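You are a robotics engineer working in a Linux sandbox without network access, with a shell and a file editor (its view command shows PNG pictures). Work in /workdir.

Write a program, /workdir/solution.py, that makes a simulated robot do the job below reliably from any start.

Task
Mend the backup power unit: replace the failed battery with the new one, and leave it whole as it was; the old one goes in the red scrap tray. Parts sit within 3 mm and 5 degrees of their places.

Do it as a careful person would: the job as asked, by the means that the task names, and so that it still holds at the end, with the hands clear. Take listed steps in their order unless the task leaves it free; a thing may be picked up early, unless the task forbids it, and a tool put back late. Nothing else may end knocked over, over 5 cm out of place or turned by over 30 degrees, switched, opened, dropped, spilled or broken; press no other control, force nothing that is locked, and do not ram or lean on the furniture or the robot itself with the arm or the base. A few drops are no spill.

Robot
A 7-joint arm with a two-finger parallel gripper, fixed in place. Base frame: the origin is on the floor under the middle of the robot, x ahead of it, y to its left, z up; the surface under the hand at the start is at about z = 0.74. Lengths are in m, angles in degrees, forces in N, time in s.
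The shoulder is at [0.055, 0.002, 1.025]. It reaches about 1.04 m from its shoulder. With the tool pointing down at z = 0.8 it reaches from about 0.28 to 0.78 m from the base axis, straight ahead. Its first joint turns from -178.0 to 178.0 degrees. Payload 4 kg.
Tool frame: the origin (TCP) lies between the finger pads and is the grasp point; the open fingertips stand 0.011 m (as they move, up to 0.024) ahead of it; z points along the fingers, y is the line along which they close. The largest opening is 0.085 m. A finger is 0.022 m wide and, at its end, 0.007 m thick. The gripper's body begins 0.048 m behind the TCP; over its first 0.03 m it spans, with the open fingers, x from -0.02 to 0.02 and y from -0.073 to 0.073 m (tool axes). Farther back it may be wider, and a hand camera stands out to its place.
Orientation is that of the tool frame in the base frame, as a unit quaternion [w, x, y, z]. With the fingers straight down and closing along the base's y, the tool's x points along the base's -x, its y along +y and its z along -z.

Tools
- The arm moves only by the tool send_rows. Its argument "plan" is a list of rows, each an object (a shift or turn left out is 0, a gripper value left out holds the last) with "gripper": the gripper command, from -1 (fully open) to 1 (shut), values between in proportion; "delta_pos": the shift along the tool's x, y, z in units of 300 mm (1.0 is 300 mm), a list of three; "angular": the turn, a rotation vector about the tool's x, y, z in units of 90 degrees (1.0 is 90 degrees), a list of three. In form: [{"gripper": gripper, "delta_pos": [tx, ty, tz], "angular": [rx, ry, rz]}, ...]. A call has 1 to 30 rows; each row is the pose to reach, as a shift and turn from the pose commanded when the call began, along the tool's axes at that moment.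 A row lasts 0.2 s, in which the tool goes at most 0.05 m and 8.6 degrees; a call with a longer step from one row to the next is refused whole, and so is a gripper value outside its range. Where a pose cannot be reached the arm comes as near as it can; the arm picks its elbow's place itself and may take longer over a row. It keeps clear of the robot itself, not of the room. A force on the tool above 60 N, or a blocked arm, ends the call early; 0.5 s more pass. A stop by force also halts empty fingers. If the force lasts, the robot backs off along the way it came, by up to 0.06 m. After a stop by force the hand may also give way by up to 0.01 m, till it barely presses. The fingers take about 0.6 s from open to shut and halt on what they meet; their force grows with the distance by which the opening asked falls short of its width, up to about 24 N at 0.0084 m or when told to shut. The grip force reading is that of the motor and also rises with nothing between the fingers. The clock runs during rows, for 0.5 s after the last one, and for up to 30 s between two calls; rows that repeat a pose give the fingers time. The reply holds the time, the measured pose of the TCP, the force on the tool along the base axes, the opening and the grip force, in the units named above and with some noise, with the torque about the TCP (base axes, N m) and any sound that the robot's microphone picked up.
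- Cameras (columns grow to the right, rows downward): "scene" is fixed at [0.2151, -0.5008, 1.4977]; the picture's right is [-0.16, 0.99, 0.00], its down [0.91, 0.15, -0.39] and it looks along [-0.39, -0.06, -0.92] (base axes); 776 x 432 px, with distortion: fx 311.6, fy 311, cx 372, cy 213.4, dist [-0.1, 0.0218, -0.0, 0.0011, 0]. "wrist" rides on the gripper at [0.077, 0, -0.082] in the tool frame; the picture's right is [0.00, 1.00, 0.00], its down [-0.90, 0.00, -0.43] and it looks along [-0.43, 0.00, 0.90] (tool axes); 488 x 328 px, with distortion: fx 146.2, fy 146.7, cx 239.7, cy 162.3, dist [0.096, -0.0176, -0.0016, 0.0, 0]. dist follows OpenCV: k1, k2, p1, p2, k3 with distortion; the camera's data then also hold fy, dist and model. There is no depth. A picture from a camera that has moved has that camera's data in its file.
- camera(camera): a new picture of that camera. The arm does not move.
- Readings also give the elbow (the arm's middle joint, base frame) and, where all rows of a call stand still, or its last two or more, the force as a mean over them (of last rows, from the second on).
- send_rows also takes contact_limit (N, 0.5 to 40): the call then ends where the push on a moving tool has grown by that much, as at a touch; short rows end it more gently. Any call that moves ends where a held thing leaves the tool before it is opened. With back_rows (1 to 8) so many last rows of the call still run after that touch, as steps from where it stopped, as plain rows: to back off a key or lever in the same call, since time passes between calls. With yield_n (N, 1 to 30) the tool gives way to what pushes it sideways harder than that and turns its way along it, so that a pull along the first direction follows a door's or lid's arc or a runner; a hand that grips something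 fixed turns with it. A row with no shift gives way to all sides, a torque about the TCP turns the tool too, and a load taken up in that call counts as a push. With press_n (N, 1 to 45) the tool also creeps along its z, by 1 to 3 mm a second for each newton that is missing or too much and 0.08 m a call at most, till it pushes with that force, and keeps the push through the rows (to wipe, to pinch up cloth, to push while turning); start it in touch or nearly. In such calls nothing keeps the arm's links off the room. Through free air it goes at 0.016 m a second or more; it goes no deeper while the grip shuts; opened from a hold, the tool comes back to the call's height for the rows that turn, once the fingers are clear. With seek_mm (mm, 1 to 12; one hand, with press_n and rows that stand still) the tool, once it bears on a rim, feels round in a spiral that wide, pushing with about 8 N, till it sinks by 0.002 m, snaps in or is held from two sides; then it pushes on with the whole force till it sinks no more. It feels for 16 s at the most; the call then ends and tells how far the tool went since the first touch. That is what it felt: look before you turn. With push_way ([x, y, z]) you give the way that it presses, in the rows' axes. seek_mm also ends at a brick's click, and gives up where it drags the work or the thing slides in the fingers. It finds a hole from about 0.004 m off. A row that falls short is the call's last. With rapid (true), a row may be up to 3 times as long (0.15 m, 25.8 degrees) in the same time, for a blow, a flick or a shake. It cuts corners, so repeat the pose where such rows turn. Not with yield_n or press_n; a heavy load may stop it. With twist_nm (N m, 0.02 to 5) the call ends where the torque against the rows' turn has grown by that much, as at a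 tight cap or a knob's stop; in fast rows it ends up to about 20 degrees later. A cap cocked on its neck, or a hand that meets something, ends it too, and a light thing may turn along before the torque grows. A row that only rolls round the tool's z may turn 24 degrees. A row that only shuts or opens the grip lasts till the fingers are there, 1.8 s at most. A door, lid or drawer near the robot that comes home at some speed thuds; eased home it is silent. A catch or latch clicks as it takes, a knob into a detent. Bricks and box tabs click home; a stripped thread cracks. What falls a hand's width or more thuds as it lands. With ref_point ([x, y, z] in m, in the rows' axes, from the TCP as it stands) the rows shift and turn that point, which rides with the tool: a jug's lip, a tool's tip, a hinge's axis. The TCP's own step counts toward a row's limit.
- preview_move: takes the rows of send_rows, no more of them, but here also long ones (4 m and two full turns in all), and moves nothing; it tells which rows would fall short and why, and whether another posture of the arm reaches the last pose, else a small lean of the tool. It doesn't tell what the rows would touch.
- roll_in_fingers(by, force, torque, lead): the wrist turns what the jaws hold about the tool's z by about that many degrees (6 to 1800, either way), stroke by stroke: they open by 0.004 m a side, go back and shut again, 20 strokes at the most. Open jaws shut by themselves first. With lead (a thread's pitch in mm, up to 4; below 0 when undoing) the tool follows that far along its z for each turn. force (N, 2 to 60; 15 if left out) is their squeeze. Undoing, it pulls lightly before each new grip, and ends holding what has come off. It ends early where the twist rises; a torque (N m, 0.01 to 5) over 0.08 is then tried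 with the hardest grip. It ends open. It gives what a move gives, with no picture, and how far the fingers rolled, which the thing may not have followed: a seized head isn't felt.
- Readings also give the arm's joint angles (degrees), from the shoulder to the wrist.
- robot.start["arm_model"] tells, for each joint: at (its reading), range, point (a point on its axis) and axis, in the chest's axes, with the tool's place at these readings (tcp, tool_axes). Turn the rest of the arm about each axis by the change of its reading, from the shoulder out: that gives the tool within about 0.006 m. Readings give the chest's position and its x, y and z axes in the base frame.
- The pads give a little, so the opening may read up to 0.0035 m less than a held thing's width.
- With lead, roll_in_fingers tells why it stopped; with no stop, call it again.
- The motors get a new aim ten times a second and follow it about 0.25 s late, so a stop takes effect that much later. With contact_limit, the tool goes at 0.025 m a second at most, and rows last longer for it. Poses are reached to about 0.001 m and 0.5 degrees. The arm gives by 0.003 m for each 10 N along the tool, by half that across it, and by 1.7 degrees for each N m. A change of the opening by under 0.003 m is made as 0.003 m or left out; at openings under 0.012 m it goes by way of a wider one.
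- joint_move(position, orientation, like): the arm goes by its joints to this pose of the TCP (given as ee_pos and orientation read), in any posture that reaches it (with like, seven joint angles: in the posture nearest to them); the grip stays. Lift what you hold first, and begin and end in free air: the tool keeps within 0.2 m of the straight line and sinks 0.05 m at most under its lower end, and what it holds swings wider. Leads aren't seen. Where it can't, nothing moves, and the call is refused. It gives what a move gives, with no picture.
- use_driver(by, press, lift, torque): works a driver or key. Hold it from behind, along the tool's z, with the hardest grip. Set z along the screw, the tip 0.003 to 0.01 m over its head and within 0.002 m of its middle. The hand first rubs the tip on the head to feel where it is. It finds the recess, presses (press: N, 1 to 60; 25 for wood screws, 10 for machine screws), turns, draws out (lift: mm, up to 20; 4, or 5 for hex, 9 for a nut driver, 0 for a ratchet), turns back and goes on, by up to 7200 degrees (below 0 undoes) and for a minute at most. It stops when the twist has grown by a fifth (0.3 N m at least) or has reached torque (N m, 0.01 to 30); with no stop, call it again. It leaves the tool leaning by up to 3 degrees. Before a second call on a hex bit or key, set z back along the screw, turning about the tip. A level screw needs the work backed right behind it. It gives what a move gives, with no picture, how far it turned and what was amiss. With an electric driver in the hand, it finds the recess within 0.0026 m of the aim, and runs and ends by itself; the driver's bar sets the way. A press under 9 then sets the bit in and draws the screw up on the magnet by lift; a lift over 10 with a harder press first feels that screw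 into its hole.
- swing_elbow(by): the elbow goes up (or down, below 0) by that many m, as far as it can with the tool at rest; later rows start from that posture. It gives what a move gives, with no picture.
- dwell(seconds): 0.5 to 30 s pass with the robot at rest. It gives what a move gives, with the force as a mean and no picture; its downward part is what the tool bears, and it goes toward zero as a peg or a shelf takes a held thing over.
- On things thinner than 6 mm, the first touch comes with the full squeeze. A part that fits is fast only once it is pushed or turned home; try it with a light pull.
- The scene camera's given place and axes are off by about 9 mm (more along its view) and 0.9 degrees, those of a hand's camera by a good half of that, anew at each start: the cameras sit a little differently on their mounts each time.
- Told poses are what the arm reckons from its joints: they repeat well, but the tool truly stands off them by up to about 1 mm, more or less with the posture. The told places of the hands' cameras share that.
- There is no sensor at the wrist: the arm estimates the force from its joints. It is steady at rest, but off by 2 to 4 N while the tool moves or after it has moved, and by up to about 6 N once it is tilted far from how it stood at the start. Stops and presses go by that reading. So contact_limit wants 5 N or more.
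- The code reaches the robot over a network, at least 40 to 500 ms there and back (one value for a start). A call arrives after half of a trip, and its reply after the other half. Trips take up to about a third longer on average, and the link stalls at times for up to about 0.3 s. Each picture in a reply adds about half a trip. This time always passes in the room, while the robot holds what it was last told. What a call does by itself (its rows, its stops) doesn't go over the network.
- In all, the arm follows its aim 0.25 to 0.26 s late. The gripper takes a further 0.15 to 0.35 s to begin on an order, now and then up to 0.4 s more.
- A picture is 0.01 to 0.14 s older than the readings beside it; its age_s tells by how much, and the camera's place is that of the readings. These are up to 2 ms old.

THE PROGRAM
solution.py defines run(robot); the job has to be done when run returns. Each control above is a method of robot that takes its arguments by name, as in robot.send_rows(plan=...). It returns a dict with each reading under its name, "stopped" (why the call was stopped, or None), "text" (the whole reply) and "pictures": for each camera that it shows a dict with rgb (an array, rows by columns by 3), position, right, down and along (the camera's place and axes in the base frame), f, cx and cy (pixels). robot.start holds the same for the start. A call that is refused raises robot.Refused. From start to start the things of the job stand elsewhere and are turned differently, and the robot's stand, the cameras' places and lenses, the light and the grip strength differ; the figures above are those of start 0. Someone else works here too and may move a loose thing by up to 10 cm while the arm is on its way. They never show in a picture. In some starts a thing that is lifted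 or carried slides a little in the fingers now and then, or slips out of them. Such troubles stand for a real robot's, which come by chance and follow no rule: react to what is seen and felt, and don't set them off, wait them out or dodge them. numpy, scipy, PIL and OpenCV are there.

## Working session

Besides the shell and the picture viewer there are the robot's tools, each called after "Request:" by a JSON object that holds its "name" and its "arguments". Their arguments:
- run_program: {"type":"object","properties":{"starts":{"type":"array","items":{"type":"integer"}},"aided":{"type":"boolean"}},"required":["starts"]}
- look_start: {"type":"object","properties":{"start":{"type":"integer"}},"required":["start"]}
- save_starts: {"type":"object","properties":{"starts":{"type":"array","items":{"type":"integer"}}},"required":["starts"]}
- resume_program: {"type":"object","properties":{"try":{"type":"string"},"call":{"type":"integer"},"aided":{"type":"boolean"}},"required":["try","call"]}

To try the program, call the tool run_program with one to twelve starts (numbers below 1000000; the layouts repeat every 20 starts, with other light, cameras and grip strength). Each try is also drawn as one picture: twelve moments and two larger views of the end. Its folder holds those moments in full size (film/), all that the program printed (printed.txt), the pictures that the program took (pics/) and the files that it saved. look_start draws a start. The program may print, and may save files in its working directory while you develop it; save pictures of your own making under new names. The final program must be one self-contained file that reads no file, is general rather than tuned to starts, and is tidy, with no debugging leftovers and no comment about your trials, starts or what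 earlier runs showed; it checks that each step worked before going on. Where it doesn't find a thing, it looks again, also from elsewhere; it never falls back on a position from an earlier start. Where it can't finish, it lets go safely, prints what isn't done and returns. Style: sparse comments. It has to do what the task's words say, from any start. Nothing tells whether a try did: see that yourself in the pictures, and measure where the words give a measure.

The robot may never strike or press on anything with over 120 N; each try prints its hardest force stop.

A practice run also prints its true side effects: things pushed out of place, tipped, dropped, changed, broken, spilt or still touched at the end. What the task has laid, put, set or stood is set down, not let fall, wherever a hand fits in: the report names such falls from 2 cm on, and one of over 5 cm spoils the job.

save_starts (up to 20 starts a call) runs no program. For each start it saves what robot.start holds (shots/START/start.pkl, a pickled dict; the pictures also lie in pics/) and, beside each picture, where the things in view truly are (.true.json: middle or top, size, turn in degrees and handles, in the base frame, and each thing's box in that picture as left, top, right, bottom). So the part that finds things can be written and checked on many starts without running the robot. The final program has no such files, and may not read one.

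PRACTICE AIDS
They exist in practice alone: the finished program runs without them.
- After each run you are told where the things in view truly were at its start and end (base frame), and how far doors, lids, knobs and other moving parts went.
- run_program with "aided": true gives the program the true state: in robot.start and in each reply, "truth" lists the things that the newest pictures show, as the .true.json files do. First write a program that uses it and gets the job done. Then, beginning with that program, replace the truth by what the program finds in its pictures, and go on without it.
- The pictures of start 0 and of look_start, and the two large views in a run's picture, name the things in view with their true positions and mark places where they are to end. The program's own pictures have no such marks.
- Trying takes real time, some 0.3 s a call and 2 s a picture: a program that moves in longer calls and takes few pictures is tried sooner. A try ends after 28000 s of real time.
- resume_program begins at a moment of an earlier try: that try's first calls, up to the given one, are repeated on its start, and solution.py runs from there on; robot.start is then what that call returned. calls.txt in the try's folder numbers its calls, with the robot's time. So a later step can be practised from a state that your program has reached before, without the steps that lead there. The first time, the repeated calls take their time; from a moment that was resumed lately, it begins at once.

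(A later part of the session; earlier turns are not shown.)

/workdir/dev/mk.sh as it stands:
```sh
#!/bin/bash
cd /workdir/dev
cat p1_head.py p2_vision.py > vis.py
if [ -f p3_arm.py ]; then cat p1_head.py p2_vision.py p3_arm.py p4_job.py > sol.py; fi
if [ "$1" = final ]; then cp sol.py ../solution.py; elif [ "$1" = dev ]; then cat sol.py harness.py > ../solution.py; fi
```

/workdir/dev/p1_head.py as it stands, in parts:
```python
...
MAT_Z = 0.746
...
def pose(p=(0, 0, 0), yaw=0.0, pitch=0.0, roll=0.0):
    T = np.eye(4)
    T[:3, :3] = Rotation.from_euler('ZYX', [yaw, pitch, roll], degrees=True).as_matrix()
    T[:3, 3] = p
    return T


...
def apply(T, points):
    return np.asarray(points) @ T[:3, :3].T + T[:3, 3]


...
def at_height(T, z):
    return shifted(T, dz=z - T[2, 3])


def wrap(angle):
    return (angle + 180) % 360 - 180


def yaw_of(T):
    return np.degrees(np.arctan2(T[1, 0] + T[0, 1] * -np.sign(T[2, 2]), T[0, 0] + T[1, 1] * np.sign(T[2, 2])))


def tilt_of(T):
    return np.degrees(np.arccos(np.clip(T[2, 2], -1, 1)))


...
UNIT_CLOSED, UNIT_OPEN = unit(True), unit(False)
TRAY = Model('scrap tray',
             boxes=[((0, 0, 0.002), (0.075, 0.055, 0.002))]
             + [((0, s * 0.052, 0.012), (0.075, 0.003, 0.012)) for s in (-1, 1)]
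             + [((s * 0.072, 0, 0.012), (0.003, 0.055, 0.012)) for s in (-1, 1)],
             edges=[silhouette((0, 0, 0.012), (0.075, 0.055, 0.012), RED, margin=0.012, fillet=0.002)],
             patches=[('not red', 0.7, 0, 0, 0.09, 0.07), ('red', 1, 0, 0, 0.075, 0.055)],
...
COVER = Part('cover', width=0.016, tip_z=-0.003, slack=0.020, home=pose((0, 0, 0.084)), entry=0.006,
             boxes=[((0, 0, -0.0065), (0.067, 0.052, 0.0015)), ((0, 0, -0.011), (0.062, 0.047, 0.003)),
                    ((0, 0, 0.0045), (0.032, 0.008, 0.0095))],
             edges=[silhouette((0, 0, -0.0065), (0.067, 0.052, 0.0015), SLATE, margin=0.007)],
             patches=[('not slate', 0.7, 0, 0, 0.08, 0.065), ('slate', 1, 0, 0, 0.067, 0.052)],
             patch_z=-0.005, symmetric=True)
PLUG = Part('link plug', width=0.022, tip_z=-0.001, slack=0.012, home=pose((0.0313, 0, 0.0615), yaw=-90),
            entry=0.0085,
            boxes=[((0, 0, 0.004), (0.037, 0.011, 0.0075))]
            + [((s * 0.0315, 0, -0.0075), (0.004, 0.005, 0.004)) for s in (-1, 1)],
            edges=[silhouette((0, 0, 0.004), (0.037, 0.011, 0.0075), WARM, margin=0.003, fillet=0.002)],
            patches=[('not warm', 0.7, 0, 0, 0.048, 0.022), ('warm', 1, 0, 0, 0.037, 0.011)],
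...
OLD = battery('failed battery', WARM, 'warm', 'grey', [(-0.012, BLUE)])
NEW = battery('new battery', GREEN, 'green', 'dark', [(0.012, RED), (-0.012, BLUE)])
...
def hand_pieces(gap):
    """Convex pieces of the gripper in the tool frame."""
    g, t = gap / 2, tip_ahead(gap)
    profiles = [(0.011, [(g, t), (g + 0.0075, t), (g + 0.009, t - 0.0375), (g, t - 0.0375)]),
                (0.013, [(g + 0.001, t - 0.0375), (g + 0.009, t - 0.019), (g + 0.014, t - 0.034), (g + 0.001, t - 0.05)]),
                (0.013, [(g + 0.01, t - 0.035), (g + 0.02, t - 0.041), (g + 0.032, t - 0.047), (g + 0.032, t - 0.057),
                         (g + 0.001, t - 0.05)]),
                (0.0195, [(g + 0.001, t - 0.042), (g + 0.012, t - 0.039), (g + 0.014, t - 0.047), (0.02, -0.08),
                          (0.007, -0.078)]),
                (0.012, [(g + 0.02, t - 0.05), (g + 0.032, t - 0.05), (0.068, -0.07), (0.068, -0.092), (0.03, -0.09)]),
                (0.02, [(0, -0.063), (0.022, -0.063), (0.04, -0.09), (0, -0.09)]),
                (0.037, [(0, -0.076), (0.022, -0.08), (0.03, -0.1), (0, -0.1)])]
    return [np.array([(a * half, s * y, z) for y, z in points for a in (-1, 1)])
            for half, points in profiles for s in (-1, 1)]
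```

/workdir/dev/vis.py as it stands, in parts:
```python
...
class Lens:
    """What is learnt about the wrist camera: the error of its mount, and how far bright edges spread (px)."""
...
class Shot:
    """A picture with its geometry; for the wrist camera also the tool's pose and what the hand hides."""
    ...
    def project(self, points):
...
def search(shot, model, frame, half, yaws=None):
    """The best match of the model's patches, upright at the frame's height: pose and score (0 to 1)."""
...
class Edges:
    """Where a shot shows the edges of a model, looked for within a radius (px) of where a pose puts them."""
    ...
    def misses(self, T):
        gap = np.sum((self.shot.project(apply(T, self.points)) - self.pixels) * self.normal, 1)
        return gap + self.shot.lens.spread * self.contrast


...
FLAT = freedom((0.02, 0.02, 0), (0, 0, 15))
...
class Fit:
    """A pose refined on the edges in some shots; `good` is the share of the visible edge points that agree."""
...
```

```bash
cd /workdir; cat dev/p2_vision.py; cat dev/lib0.py; cat dev/t5.py; cat dev/mont.py
```

```text
# ---------------------------------------------------------------- pictures

MOUNT = pose((0.077, 0, -0.082), pitch=-25.5) @ pose(yaw=90)


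def ramp(x, low, high):
    return np.clip((x - low) / (high - low), 0, 1)


def colour_map(rgb, name):
    """How well each pixel, balanced on the mat, fits a named colour (0 to 1)."""
    if name.startswith('not '):
        return 1 - colour_map(rgb, name[4:])
    r, g, b = np.moveaxis(np.log(rgb + 10), -1, 0)
    level = rgb.mean(-1)
    neutral = ramp(np.hypot(r - g, b - g), 0.3, 0.18)
    return {'green': lambda: ramp(g - r, 0.1, 0.2) * ramp(g - b, 0.05, 0.13) * ramp(level, 35, 60),
            'warm': lambda: ramp(np.minimum(r, g) - b, 0.15, 0.35) * ramp(r - g, -0.22, -0.1),
            'red': lambda: ramp(r - g, 0.25, 0.55) * ramp(g - b, 0.6, 0.4),
            'blue': lambda: ramp(b - r, 0.2, 0.45) * ramp(b - g, 0.1, 0.25),
            'slate': lambda: ramp(b - r, 0.1, 0.22) * ramp(b - g, 0.0, 0.08) * ramp(level, 35, 55),
            'white': lambda: neutral * ramp(level, 110, 150),
            'grey': lambda: neutral,
            'dark': lambda: ramp(level, 115, 80)}[name]()


class Lens:
    """What is learnt about the wrist camera: the error of its mount, and how far bright edges spread (px)."""

    def __init__(self):
        self.error, self.spread = np.zeros(6), 0.7


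class Shot:
    """A picture with its geometry; for the wrist camera also the tool's pose and what the hand hides."""

    def __init__(self, picture, lens=None, gap=MAX_GAP):
        self.lens, self.gap = lens, gap
        self.f = np.array([picture['f'], picture.get('fy', picture['f'])])
        self.c = np.array([picture['cx'], picture['cy']])
        self.dist = picture.get('dist', np.zeros(5))
        u, _, vt = np.linalg.svd(np.array([picture['right'], picture['down'], picture['along']]).T)
        self.told = pose(picture['position'])
        self.told[:3, :3] = u @ vt
        self.tool = self.told @ inv(MOUNT)
        raw = np.asarray(picture['rgb'], np.float32)
        smooth = cv2.blur(raw, (3, 3))
        mat = smooth[colour_map(smooth, 'green') > 0.9]
        self.rgb = raw * (MAT_RGB / np.median(mat, axis=0) if len(mat) > 500 else np.ones(3)).astype(np.float32)
        self.free = np.ones(raw.shape[:2], np.uint8)
        if lens:
            for piece in hand_pieces(gap):
                self.hide(apply(self.tool, piece))

    @property
    def camera(self):
        return self.tool @ twist(self.lens.error) @ MOUNT if self.lens else self.told

    def project(self, points):
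        camera = self.camera
        q = (points - camera[:3, 3]) @ camera[:3, :3]
        xy = q[..., :2] / np.maximum(q[..., 2:], 1e-3)
        radius = np.linalg.norm(xy, axis=-1, keepdims=True)
        beyond = np.maximum(radius / 2.0, 1)
        x, y = np.moveaxis(xy / beyond, -1, 0)
        k1, k2, p1, p2, k3 = self.dist
        r2 = x * x + y * y
        radial = 1 + r2 * (k1 + r2 * (k2 + r2 * k3))
        bent = np.stack([x * radial + 2 * p1 * x * y + p2 * (r2 + 2 * x * x),
                         y * radial + p1 * (r2 + 2 * y * y) + 2 * p2 * x * y], -1)
        return bent * np.minimum(beyond, 20) * self.f + self.c

    def hide(self, points, grow=3):
        """Leave out the part of the picture that a convex body covers."""
        hull = cv2.convexHull(np.round(self.project(points)).astype(np.int32))
        cv2.fillConvexPoly(self.free, hull, 0)
        cv2.polylines(self.free, [hull], True, 0, 2 * grow - 1)

    def sees(self, pixels, border=2):
        h, w = self.free.shape
        x, y = np.moveaxis(np.round(pixels).astype(int), -1, 0)
        inside = (x >= border) & (x < w - border) & (y >= border) & (y < h - border)
        return inside & (self.free[np.clip(y, 0, h - 1), np.clip(x, 0, w - 1)] > 0)

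    def from_above(self, frame, half, step):
        """The picture redrawn on the frame's xy plane: colours, where they are valid, and the grid's points."""
        x, y = np.meshgrid(np.arange(-half[0], half[0], step), np.arange(-half[1], half[1], step))
        points = apply(frame, np.stack([x, y, np.zeros_like(x)], -1))
        pixels = self.project(points).astype(np.float32)
        return cv2.remap(self.rgb, pixels[..., 0], pixels[..., 1], cv2.INTER_LINEAR), self.sees(pixels), points


def search(shot, model, frame, half, yaws=None):
    """The best match of the model's patches, upright at the frame's height: pose and score (0 to 1)."""
    size = max(np.hypot(abs(p[2]) + p[4], abs(p[3]) + p[5]) for p in model.patches)
    step = 0.004 if size > 0.08 else 0.0025
    rgb, valid, points = shot.from_above(shifted(frame, dz=model.patch_z), np.add(half, size), step)
    maps = {p[0]: np.where(valid, colour_map(rgb, p[0]), 0.4).astype(np.float32) for p in model.patches if p[0]}
    n = int(size / step)
    x, y = np.meshgrid(*[np.arange(-n, n + 1) * step] * 2)
    best = (-1.0, frame)
    for yaw in (range(0, 180 if model.symmetric else 360, 5) if yaws is None else yaws):
        c, s = np.cos(np.radians(yaw)), np.sin(np.radians(yaw))
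        owner = np.full(x.shape, -1)
        for i, (_, _, px, py, hx, hy) in enumerate(model.patches):
            owner[(abs(c * x + s * y - px) <= hx) & (abs(c * y - s * x - py) <= hy)] = i
        score = 0
        for i, (colour, weight, *_) in enumerate(model.patches):
            if colour:
                kernel = ((owner == i) / (owner == i).sum()).astype(np.float32)
                mean = cv2.matchTemplate(maps[colour], kernel, cv2.TM_CCORR)
                score = score + weight * np.log(np.maximum(mean, 0) + 0.05)
        row, col = np.unravel_index(np.argmax(score), score.shape)
        value = np.exp(score[row, col] / sum(p[1] for p in model.patches)) - 0.05
        if value > best[0]:
            best = (value, pose(points[row + n, col + n] - (0, 0, model.patch_z), yaw_of(frame) + yaw))
    return best[1], best[0]


class Edges:
    """Where a shot shows the edges of a model, looked for within a radius (px) of where a pose puts them."""

    def __init__(self, shot, edges, T, radius):
        eye = apply(inv(T), shot.camera[:3, 3])
        ray = eye - edges[:, :3]
        ray /= np.linalg.norm(ray, axis=1, keepdims=True)
        face, side = np.sum(ray * edges[:, 6:9], 1), np.sum(ray * edges[:, 9:12], 1)
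        flat = edges[:, 16] > 0
        keep = np.where(flat, face > 0.3, face * side < 0)
        edges, ray, flat = edges[keep], ray[keep], flat[keep]
        out = np.cross(edges[:, 3:6], ray)
        out /= np.linalg.norm(out, axis=1, keepdims=True) + 1e-9
        out *= np.sign(np.sum(out * (edges[:, 9:12] + ~flat[:, None] * edges[:, 6:9]), 1))[:, None]
        points = edges[:, :3] + out * edges[:, 17:]
        at = shot.project(apply(T, points))
        along = shot.project(apply(T, points + 1e-4 * edges[:, 3:6])) - at
        along /= np.linalg.norm(along, axis=1, keepdims=True) + 1e-12
        normal = along[:, ::-1] * (1, -1)
        normal *= np.sign(np.sum(normal * (shot.project(apply(T, points + 1e-4 * out)) - at), 1))[:, None]
        seen = shot.sees(at, 5)
        edges, points, at, along, normal = (a[seen] for a in (edges, points, at, along, normal))

        offsets = np.arange(-radius - 2.5, radius + 2.6, 0.5)
        grid = (at[:, None, None] + offsets[:, None, None] * normal[:, None, None]
                + np.array([-1.0, 0, 1])[:, None] * along[:, None, None])
        colours = np.stack([map_coordinates(shot.rgb[..., k], [grid[..., 1], grid[..., 0]], order=1, mode='nearest')
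                            for k in range(3)], -1).mean(2)
        fall = -2 * gaussian_filter1d(np.sum(colours * edges[:, None, 12:15], -1), 1.5, order=1, mode='nearest')
        rows = np.arange(len(at))
        k = 5 + np.argmax((fall * np.exp(-0.5 * (offsets / (radius + 1)) ** 2))[:, 5:-5], axis=1)
        for _ in range(2):
            k = np.clip(k + np.argmax([fall[rows, k - 1], fall[rows, k], fall[rows, k + 1]], 0) - 1, 5, len(offsets) - 6)
        before, peak, after = fall[rows, k - 1], fall[rows, k], fall[rows, k + 1]
        found = (peak > 4) & (peak >= before) & (peak >= after)
        offset = offsets[k] + 0.25 * (before - after) / np.minimum(before - 2 * peak + after, -1e-6)
        inner, outer = colours[rows, k - 5].mean(-1), colours[rows, k + 5].mean(-1)

        self.shot, self.count = shot, len(at)
        self.points, self.normal = points[found], normal[found]
        self.pixels = (at + offset[:, None] * normal)[found]
        self.contrast = ((inner - outer) / (inner + outer + 1))[found]
        self.weight = (edges[:, 15] * ramp(peak, 0, 12))[found]

    def misses(self, T):
        gap = np.sum((self.shot.project(apply(T, self.points)) - self.pixels) * self.normal, 1)
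        return gap + self.shot.lens.spread * self.contrast


def solve(residuals, x, sigma, scale):
    """Robust Gauss-Newton steps on x, held to zero by a prior of width sigma; also gives x's deviations."""
    for _ in range(4):
        r, weight = residuals(x)
        J = np.stack([(residuals(x + 1e-5 * e)[0] - r) / 1e-5 for e in np.eye(len(x))], 1)
        w = weight / (1 + (r / scale) ** 2) / max(scale, 0.6) ** 2
        H = J.T @ (J * w[:, None]) + np.diag(sigma ** -2)
        x = x - np.linalg.solve(H, J.T @ (w * r) + x / sigma ** 2)
    return x, np.sqrt(np.diag(np.linalg.inv(H)))


def freedom(shift, turn):
    return np.r_[np.maximum(shift, 1e-6), np.radians(np.maximum(turn, 1e-4))]


FLAT = freedom((0.02, 0.02, 0), (0, 0, 15))
FREE = freedom((0.02, 0.02, 0.02), (20, 20, 15))
IN_JAWS = freedom((0.01, 0.0007, 0.01), (0.7, 15, 0.7))
MOUNT_ERROR = freedom((0.005, 0.005, 0.005), (0.6, 0.6, 0.6))


class Fit:
    """A pose refined on the edges in some shots; `good` is the share of the visible edge points that agree."""

    def __init__(self, shots, edges, start, sigma, radii=(6, 4, 2.5, 1.5), calibrate=False):
        lens = shots[0].lens
        x = np.zeros(6)
        if calibrate:
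            x, sigma = np.r_[x, lens.error, lens.spread], np.r_[sigma, MOUNT_ERROR, 1.0]

        def residuals(x):
            if calibrate:
                lens.error, lens.spread = x[6:12], x[12]
            T = start @ twist(x)
            return np.concatenate([e.misses(T) for e in found]), np.concatenate([e.weight for e in found])

        for radius in radii:
            found = [Edges(shot, edges, start @ twist(x), radius) for shot in shots]
            x, self.deviation = solve(residuals, x, sigma, radius / 4)
        self.pose = start @ twist(x)
        self.hits = int(np.sum(abs(residuals(x)[0]) < 0.9))
        self.good = self.hits / max(sum(e.count for e in found), 20)

    def holds(self, share=0.6, within=0.001):
        return self.good >= share and max(self.deviation[:2]) < within


import numpy as np, pickle, cv2
from scipy.spatial.transform import Rotation as Rot
np.set_printoptions(precision=4,suppress=True,linewidth=200)

def down(yaw, lean=0.0):
    c,s=np.cos(np.radians(yaw)),np.sin(np.radians(yaw))
    R=np.array([[c,s,0],[s,-c,0],[0,0,-1.0]])
    return R@Rot.from_euler('y',lean,degrees=True).as_matrix()
def grip_cmd(w): return float(np.clip(1-2*w/0.085,-1,1))
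class Arm:
    def __init__(s,robot):
        s.r=robot; s.last=robot.start; s.n=0; s.log=[]
        s.cp=s.p; s.cR=s.R; s.tag=''
    @property
    def p(s): return np.array(s.last['ee_pos'],float)
    @property
    def R(s):
        q=s.last['orientation']; return Rot.from_quat([*q[1:],q[0]]).as_matrix()
    def send(s,plan,**k):
        s.last=s.r.send_rows(plan=plan,**k)
        if s.last['stopped'] or 'press_n' in k or 'yield_n' in k:
            s.cp=s.p; s.cR=s.R
        else:
            r=plan[-1]
            s.cp=s.cp+s.cR@np.array(r.get('delta_pos',[0,0,0]))*0.3
            s.cR=s.cR@Rot.from_rotvec(np.array(r.get('angular',[0,0,0]))*90,degrees=True).as_matrix()
        s.rep(); return s.last
    def rep(s):
        l=s.last
        print(' ',s.tag,'t',l['clock'],l['ee_pos'],'e',np.round((s.p-s.cp)*1000,1),np.round(Rot.from_matrix(s.R@s.cR.T).as_rotvec(degrees=True),1),'F',l['contact_force'],l.get('mean force',''),'gap',l['finger_gap'],l['grasp_force'],'J7',l['joint angles'][6],(l['stopped'] or '')[:60],l.get('heard',''))
        s.tag=''
    def move(s,p,R=None,step=0.04,grip=None,hold=0,**k):
        for it in range(4):
            R0=s.cR; Rt=R0 if R is None else R
            d=R0.T@(np.array(p)-s.cp); w=Rot.from_matrix(R0.T@Rt).as_rotvec(degrees=True)
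            n=max(1,int(np.ceil(max(np.linalg.norm(d)/step,np.linalg.norm(w)/8))))
            plan=[dict(delta_pos=list(d*i/n/0.3),angular=list(w*i/n/90)) for i in range(1,min(n,30)+1)]
            plan=(plan+[dict(plan[-1]) for _ in range(hold)])[:30]
            if grip is not None:
                for r in plan: r['gripper']=grip
            s.send(plan,**k)
            if n<=30 or s.last['stopped']: break
        return s.last
    def fine(s,p,R,n=2):
        for i in range(n):
            s.move(s.cp+(np.array(p)-s.p),R@s.R.T@s.cR)
    def grip(s,g,n=1):
        return s.send([dict(gripper=g)]*n)
    def shot(s,name,cam='wrist',show=()):
        r=s.r.camera(camera=cam)
        p=r['pictures'][cam]
        cv2.imwrite(f'{name}.png',p['rgb'][...,::-1])
        pickle.dump(dict(r),open(f'{name}.pkl','wb'))
        s.truth={t['name']:t for t in r.get('truth',[]) if 'centre' in t}
        print(name,[(t['name'],t['centre'],t['yaw'],t['tilt']) for t in s.truth.values() if any(k in t['name'] for k in show)])
        return r
from vis import *
import pickle,time
np.set_printoptions(precision=2,suppress=True,linewidth=200)
lens=Lens(); x=np.load('cal1.npy'); lens.error=x[3:9]
ims=[]
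for f,gap in [('002_start1/a1',0.085),('002_start1/a6',0.016),('004_start1/b3',0.022),('004_start1/b11',0.043)]:
    s=Shot(pickle.load(open(f'../runs/{f}.pkl','rb'))['pictures']['wrist'],lens,gap)
    im=cv2.resize(np.clip(s.rgb*1.3,0,255).astype(np.uint8),None,fx=1.5,fy=1.5)
    m=cv2.resize(s.free,None,fx=1.5,fy=1.5,interpolation=0); cs,_=cv2.findContours(m,cv2.RETR_LIST,cv2.CHAIN_APPROX_NONE); cv2.drawContours(im,cs,-1,(255,0,255),1)
    ims.append(im)
cv2.imwrite('/tmp/a.png',np.vstack([np.hstack(ims[i:i+2]) for i in (0,2)])[...,::-1])
import sys,cv2,numpy as np
out=sys.argv[1]; cols=int(sys.argv[2]); sc=float(sys.argv[3]); fs=sys.argv[4:]
ims=[cv2.resize(cv2.imread(f),None,fx=sc,fy=sc,interpolation=cv2.INTER_CUBIC if sc>1 else cv2.INTER_AREA) for f in fs]
h=max(i.shape[0] for i in ims); w=max(i.shape[1] for i in ims)
W=np.zeros((h*((len(ims)+cols-1)//cols),w*cols,3),np.uint8)
for k,i in enumerate(ims):
    cv2.putText(i,'/'.join(fs[k].split('/')[-2:]),(4,14),0,0.5,(0,0,255),1)
    W[(k//cols)*h:(k//cols)*h+i.shape[0],(k%cols)*w:(k%cols)*w+i.shape[1]]=i
cv2.imwrite(out,W)
```

```bash
cd /workdir; python dev/mont.py /tmp/m.png 4 0.9 runs/002_start1/a{0,1,2,3,4,5,6,7,8,9,10,11,12}.png runs/004_start1/b{0,1,2}.png; python dev/mont.py /tmp/m2.png 4 0.9 runs/004_start1/b{3,4,5,6,7,8,9,10,11,12,13,14,15,16}.png runs/005_start1/c{0,1}.png;  python dev/mont.py /tmp/m3.png 4 0.9 runs/005_start1/c{2,3,4,5,6,7,8,9,10,11,12,13,14,15}.png; ls runs; ls runs/002_start1
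```

```text
002_start1
003_start1
004_start1
005_start1
006_start6
007_start6
008_start3
a0.pkl
a0.png
a1.pkl
a1.png
a10.pkl
a10.png
a11.pkl
a11.png
a12.pkl
a12.png
a2.pkl
a2.png
a3.pkl
a3.png
a4.pkl
a4.png
a5.pkl
a5.png
a6.pkl
a6.png
a7.pkl
a7.png
a8.pkl
a8.png
a9.pkl
a9.png
calls.txt
film
film.png
pics
printed.txt
s6.pkl
s6.png
s9.pkl
s9.png
solution.py
```

View /tmp/m.png

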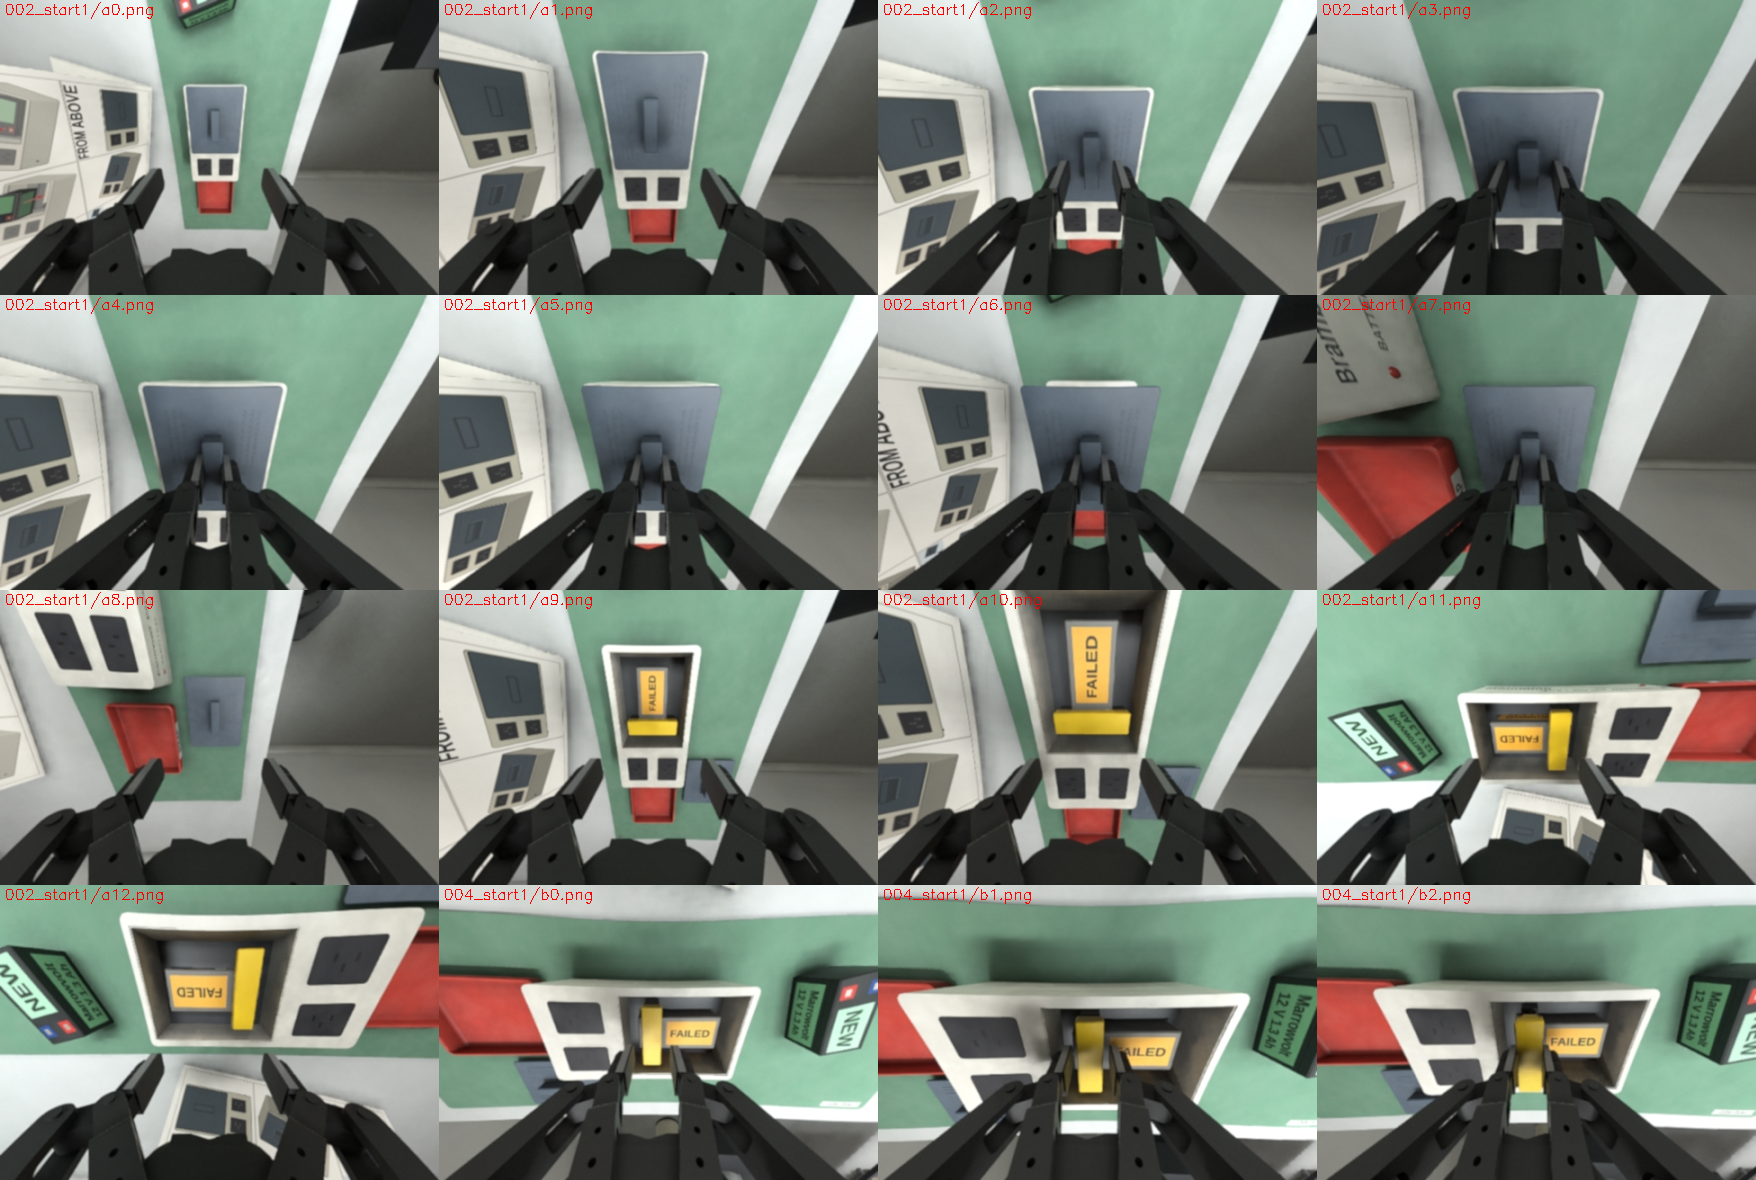

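View /tmp/m2.png

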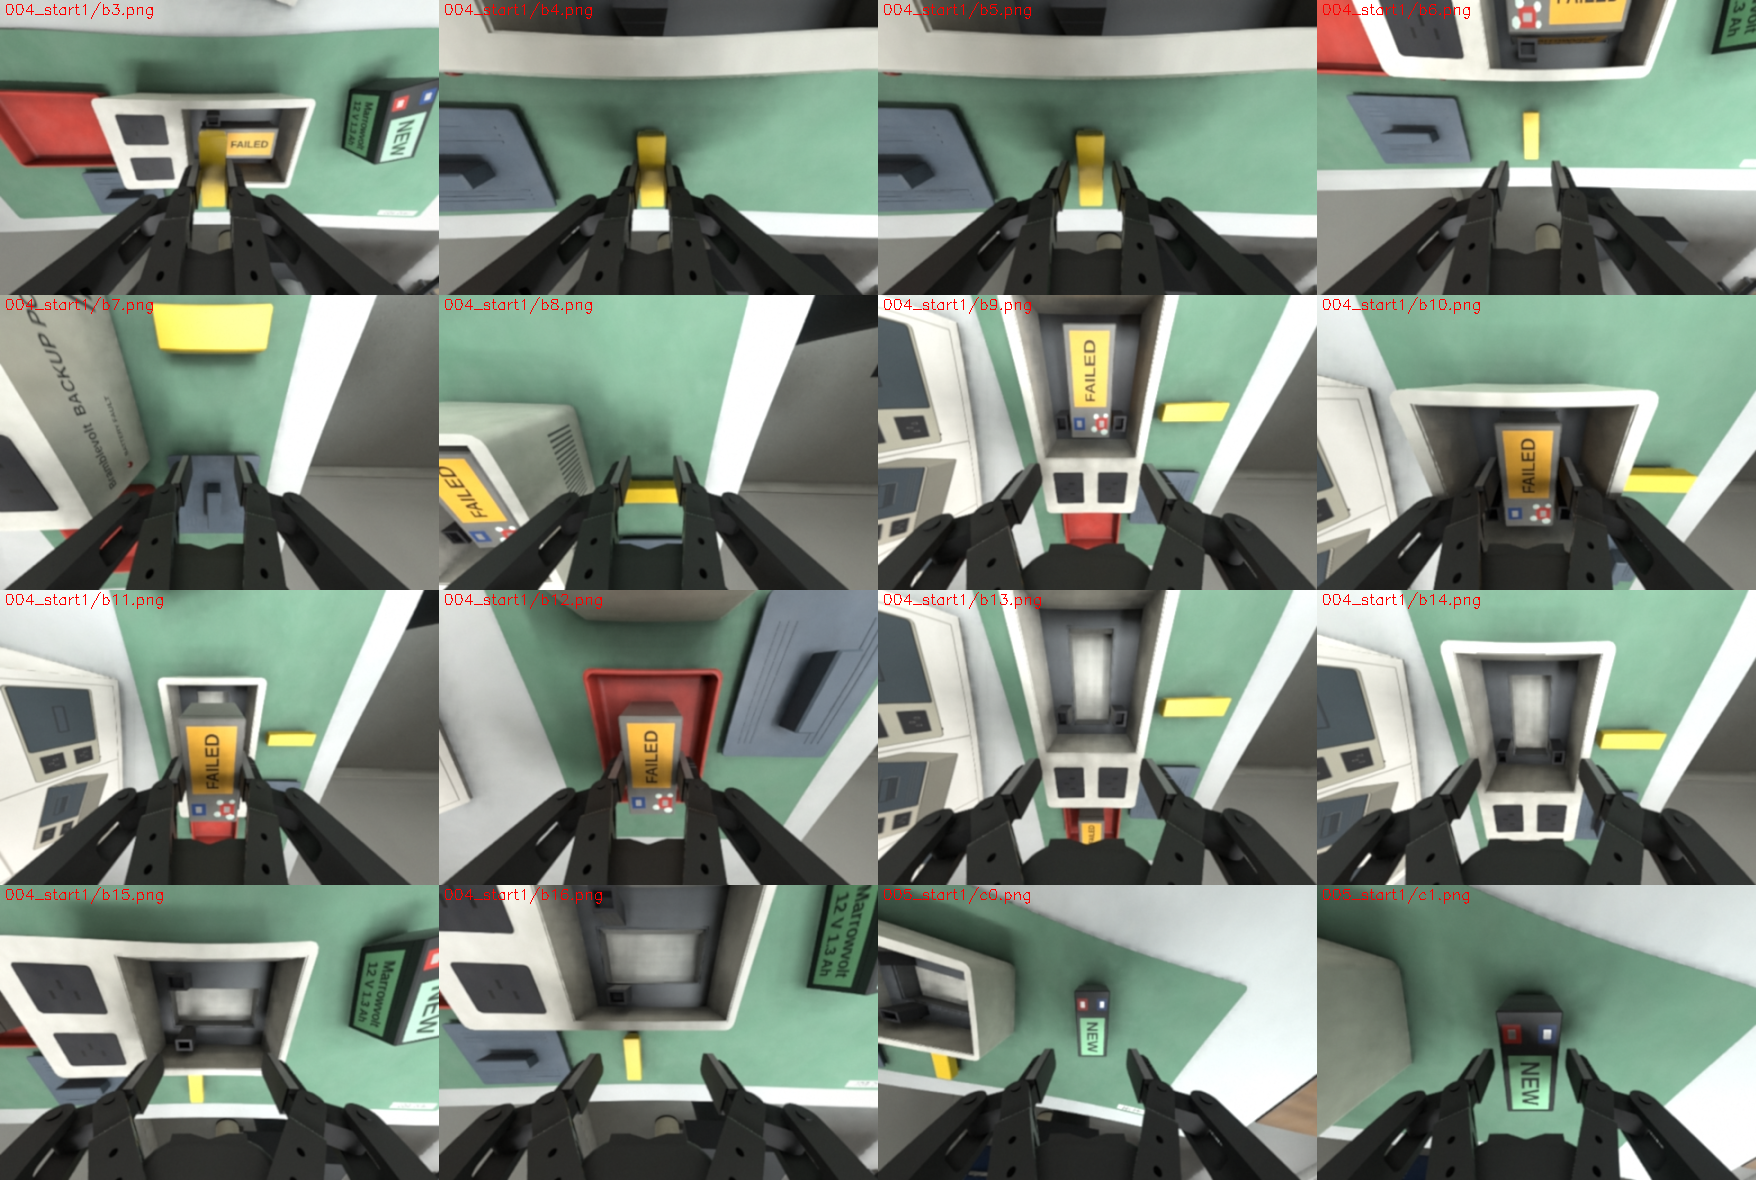

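View /tmp/m3.png

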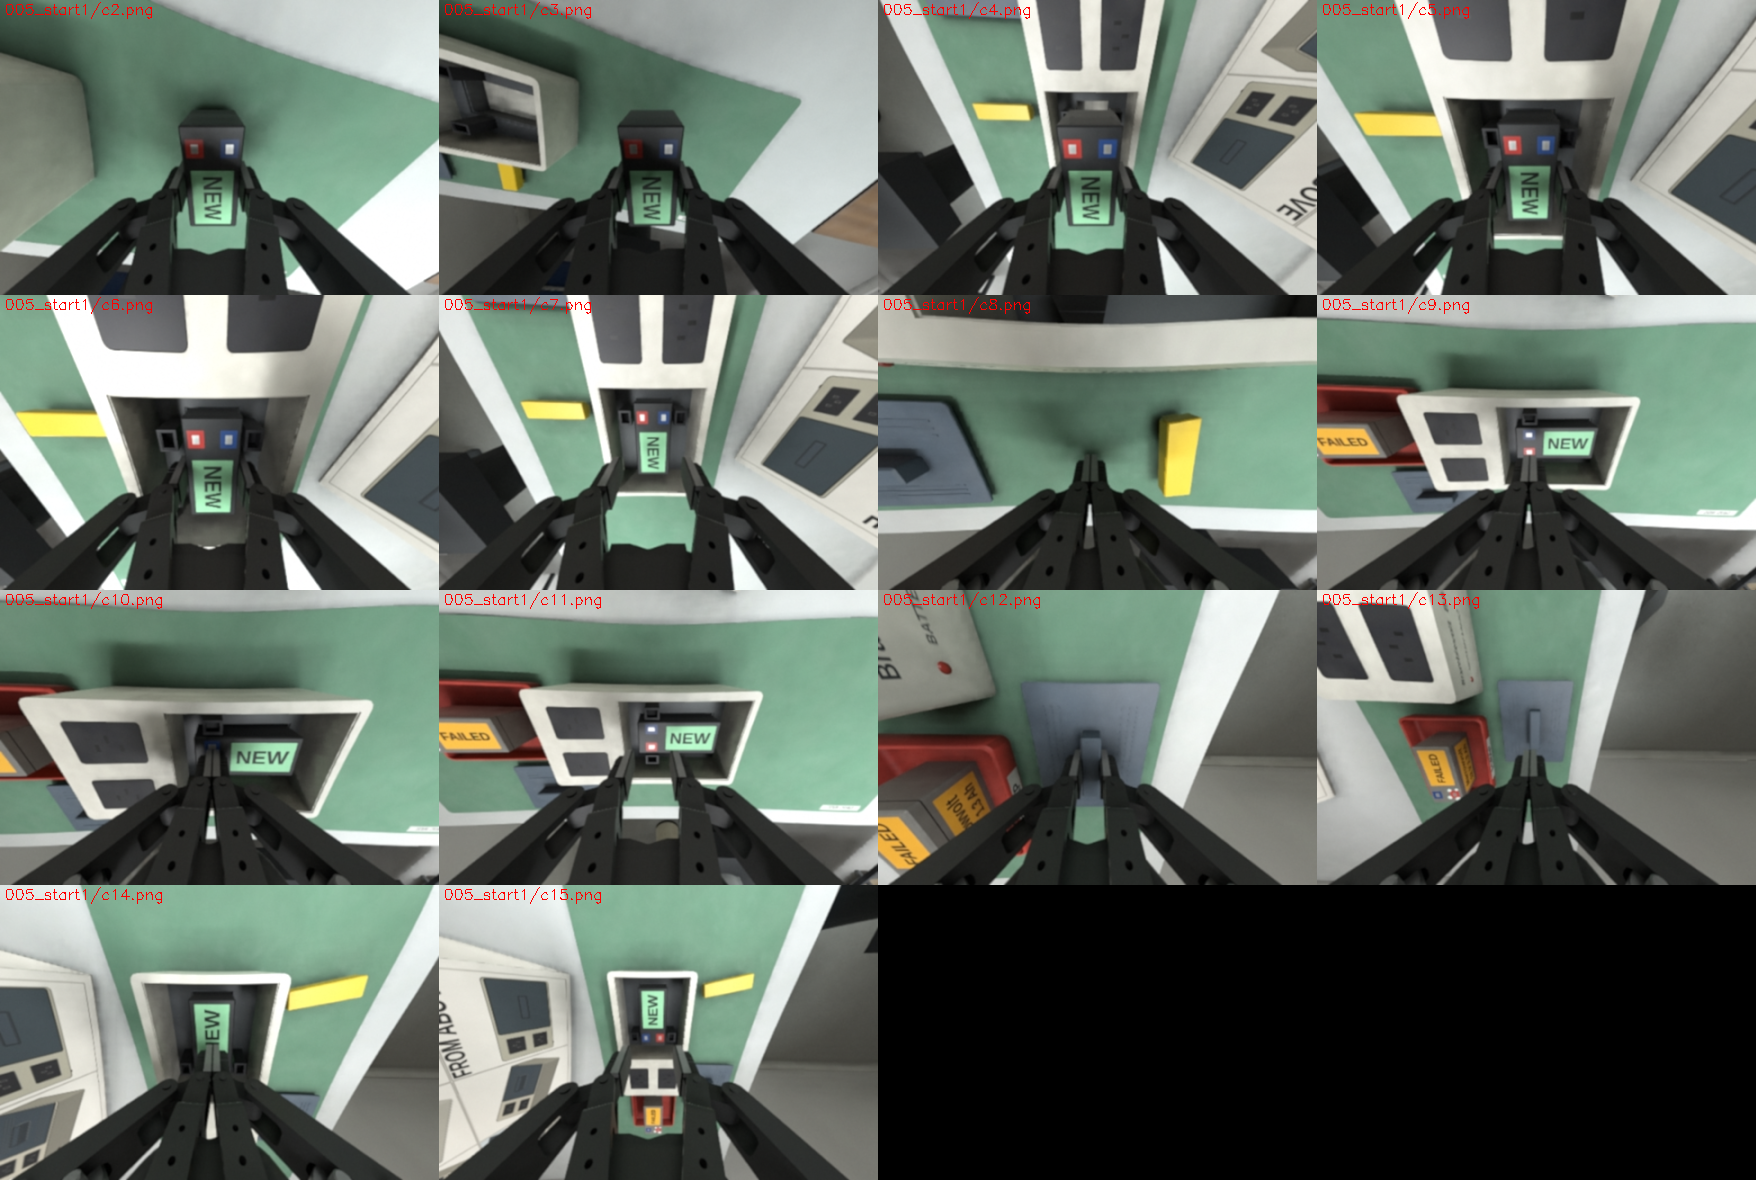

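```bash
cd /workdir/dev; python - <<'E'
s=open('p1_head.py').read()
s=s.replace("(0.02, [(0, -0.063), (0.022, -0.063), (0.04, -0.09), (0, -0.09)]),","(0.02, [(0, -0.05), (0.015, -0.05), (0.03, -0.062), (0.04, -0.09), (0, -0.09)]),")
open('p1_head.py','w').write(s)
E
./mk.sh
cat > dv.py <<'E'
from vis import *
import pickle,time,json,glob
np.set_printoptions(precision=2,suppress=True,linewidth=200)
def load(f): return pickle.load(open(f'/workdir/runs/{f}.pkl','rb'))
NAMES={'battery cover':COVER,'battery link plug':PLUG,'failed battery':OLD,'new battery':NEW,'backup power unit':UNIT_OPEN,'red scrap tray':TRAY}
def true_poses(truth):
    out={}
    for t in truth:
        if t['name'] in NAMES and 'centre' in t:
            m=NAMES[t['name']]; c=np.array(t['centre']); y=t['yaw']
            if m is UNIT_OPEN: out['unit']=at_height(pose(c,y+180)@pose((-0.0386,0,0)),MAT_Z)
            elif m is TRAY: out['tray']=at_height(pose(c,y+180),MAT_Z)
            else: out[m.name]=pose(c,y+(180 if m in (OLD,NEW) else 0))
    return out
def err(T,G,sym=False):
    dy=wrap(yaw_of(T)-yaw_of(G))
    if sym: dy=(dy+90)%180-90
    return np.r_[(T[:3,3]-G[:3,3])*1000,dy,tilt_of(T)]
def draw(s,edges,T,sc=2,radius=1.5):
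    im=cv2.resize(np.clip(s.rgb*1.15,0,255).astype(np.uint8),None,fx=sc,fy=sc,interpolation=cv2.INTER_CUBIC)
    m=cv2.resize(s.free,None,fx=sc,fy=sc,interpolation=0); cs,_=cv2.findContours(m,cv2.RETR_LIST,cv2.CHAIN_APPROX_NONE); cv2.drawContours(im,cs,-1,(255,0,255),1)
    for ed,T in zip(edges,T):
        e=Edges(s,ed,T,radius); r=e.misses(T)
        for p,q,k in zip(e.pixels,s.project(apply(T,e.points)),r):
            cv2.circle(im,tuple(np.round((q+.5)*sc-.5).astype(int)),1,(0,255,0) if abs(k)<0.9 else (255,0,0),-1)
    return im
def sheet(ims,cols,f='/tmp/a.png'):
    ims=list(ims)
    while len(ims)%cols: ims.append(ims[0]*0)
    cv2.imwrite(f,np.vstack([np.hstack(ims[i:i+cols]) for i in range(0,len(ims),cols)])[...,::-1])
E
cat > t6.py <<'E'
from dv import *
r=load('002_start1/a0'); print(r['truth'])
lens=Lens()
G=true_poses(r['truth']); print({k:(v[:3,3]*1000,yaw_of(v)) for k,v in G.items()})
s=Shot(r['pictures']['wrist'],lens)
t=time.time(); T,sc=search(s,UNIT_CLOSED,at_height(pose(s.tool[:3,3]),MAT_Z),(0.3,0.3)); print('search',time.time()-t,sc,err(T,G['unit']))
t=time.time(); f=Fit([s],UNIT_CLOSED.edges,T,FLAT); print(time.time()-t,f.good,f.hits,f.deviation*1000,err(f.pose,G['unit']))
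ims=[draw(s,[UNIT_CLOSED.edges],[f.pose])]
shots=[Shot(load('002_start1/a%d'%i)['pictures']['wrist'],lens) for i in (9,10,11,12)]+[Shot(load('004_start1/b0')['pictures']['wrist'],lens,0.034)]
t=time.time(); f=Fit(shots,UNIT_OPEN.edges,f.pose,FLAT,radii=(10,6,4,2.5,1.5),calibrate=True); print(time.time()-t,f.good,f.hits,f.deviation*1000,err(f.pose,G['unit']),lens.error*1000,lens.spread)
ims+=[draw(s,[UNIT_OPEN.edges],[f.pose]) for s in shots]
sheet(ims,2)
E
python t6.py
```

```text
[{'name': 'new battery', 'centre': [0.056, -0.552, 0.772], 'size': [0.097, 0.043, 0.052], 'yaw': 106.0, 'tilt': 0, 'foot_top_z': [0.746, 0.798]}, {'name': 'battery cover', 'centre': [0.249, -0.535, 0.83], 'size': [0.134, 0.104, 0.028], 'yaw': -180.0, 'tilt': 0, 'foot_top_z': [0.816, 0.844]}, {'name': 'red scrap tray', 'top': [0.502, -0.535, 0.75], 'size': [0.138, 0.098], 'yaw': 0.0}, {'name': 'backup power unit', 'centre': [0.288, -0.535, 0.784], 'size': [0.215, 0.112, 0.076], 'yaw': -180.0, 'tilt': 0, 'foot_top_z': [0.746, 0.822]}, {'name': 'green job board', 'centre': [0.27, -0.495, 0.743], 'size': [0.84, 0.32, 0.006], 'yaw': -180.0, 'tilt': 0, 'foot_top_z': [0.74, 0.746]}, {'name': 'backup power leaflet', 'centre': [0.367, -0.825, 0.873], 'size': [0.42, 0.193, 0.265], 'yaw': 165.0, 'tilt': 0, 'foot_top_z': [0.74, 1.005]}, {'name': 'red scrap tray', 'centre': [0.502, -0.535, 0.758], 'size': [0.15, 0.11, 0.024], 'yaw': -180.0, 'tilt': 0, 'foot_top_z': [0.746, 0.77]}]
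{'new battery': (array([  56., -552.,  772.]), np.float64(-73.99999999999997)), 'cover': (array([ 249., -535.,  830.]), np.float64(-180.0)), 'unit': (array([ 249.4, -535. ,  746. ]), np.float64(0.0)), 'tray': (array([ 502., -535.,  746.]), np.float64(0.0))}
search 0.12124943733215332 0.5149001 [-245.72  230.7     0.      0.      0.  ]
0.012419939041137695 0.15384615384615385 8 [ 0.34  1.89  0.    0.    0.   16.43] [-244.18  211.94    0.      8.82    0.  ]
0.08429646492004395 0.19047619047619047 4 [ 14.59  19.76   0.     0.     0.   113.64   5.     4.92   4.33   9.69  10.12  10.44 995.28] [-249.61  212.26    0.     -5.95    0.  ] [ 0.02 -0.34  0.97  1.66 -0.23 -0.11] 0.07210148671488005
```

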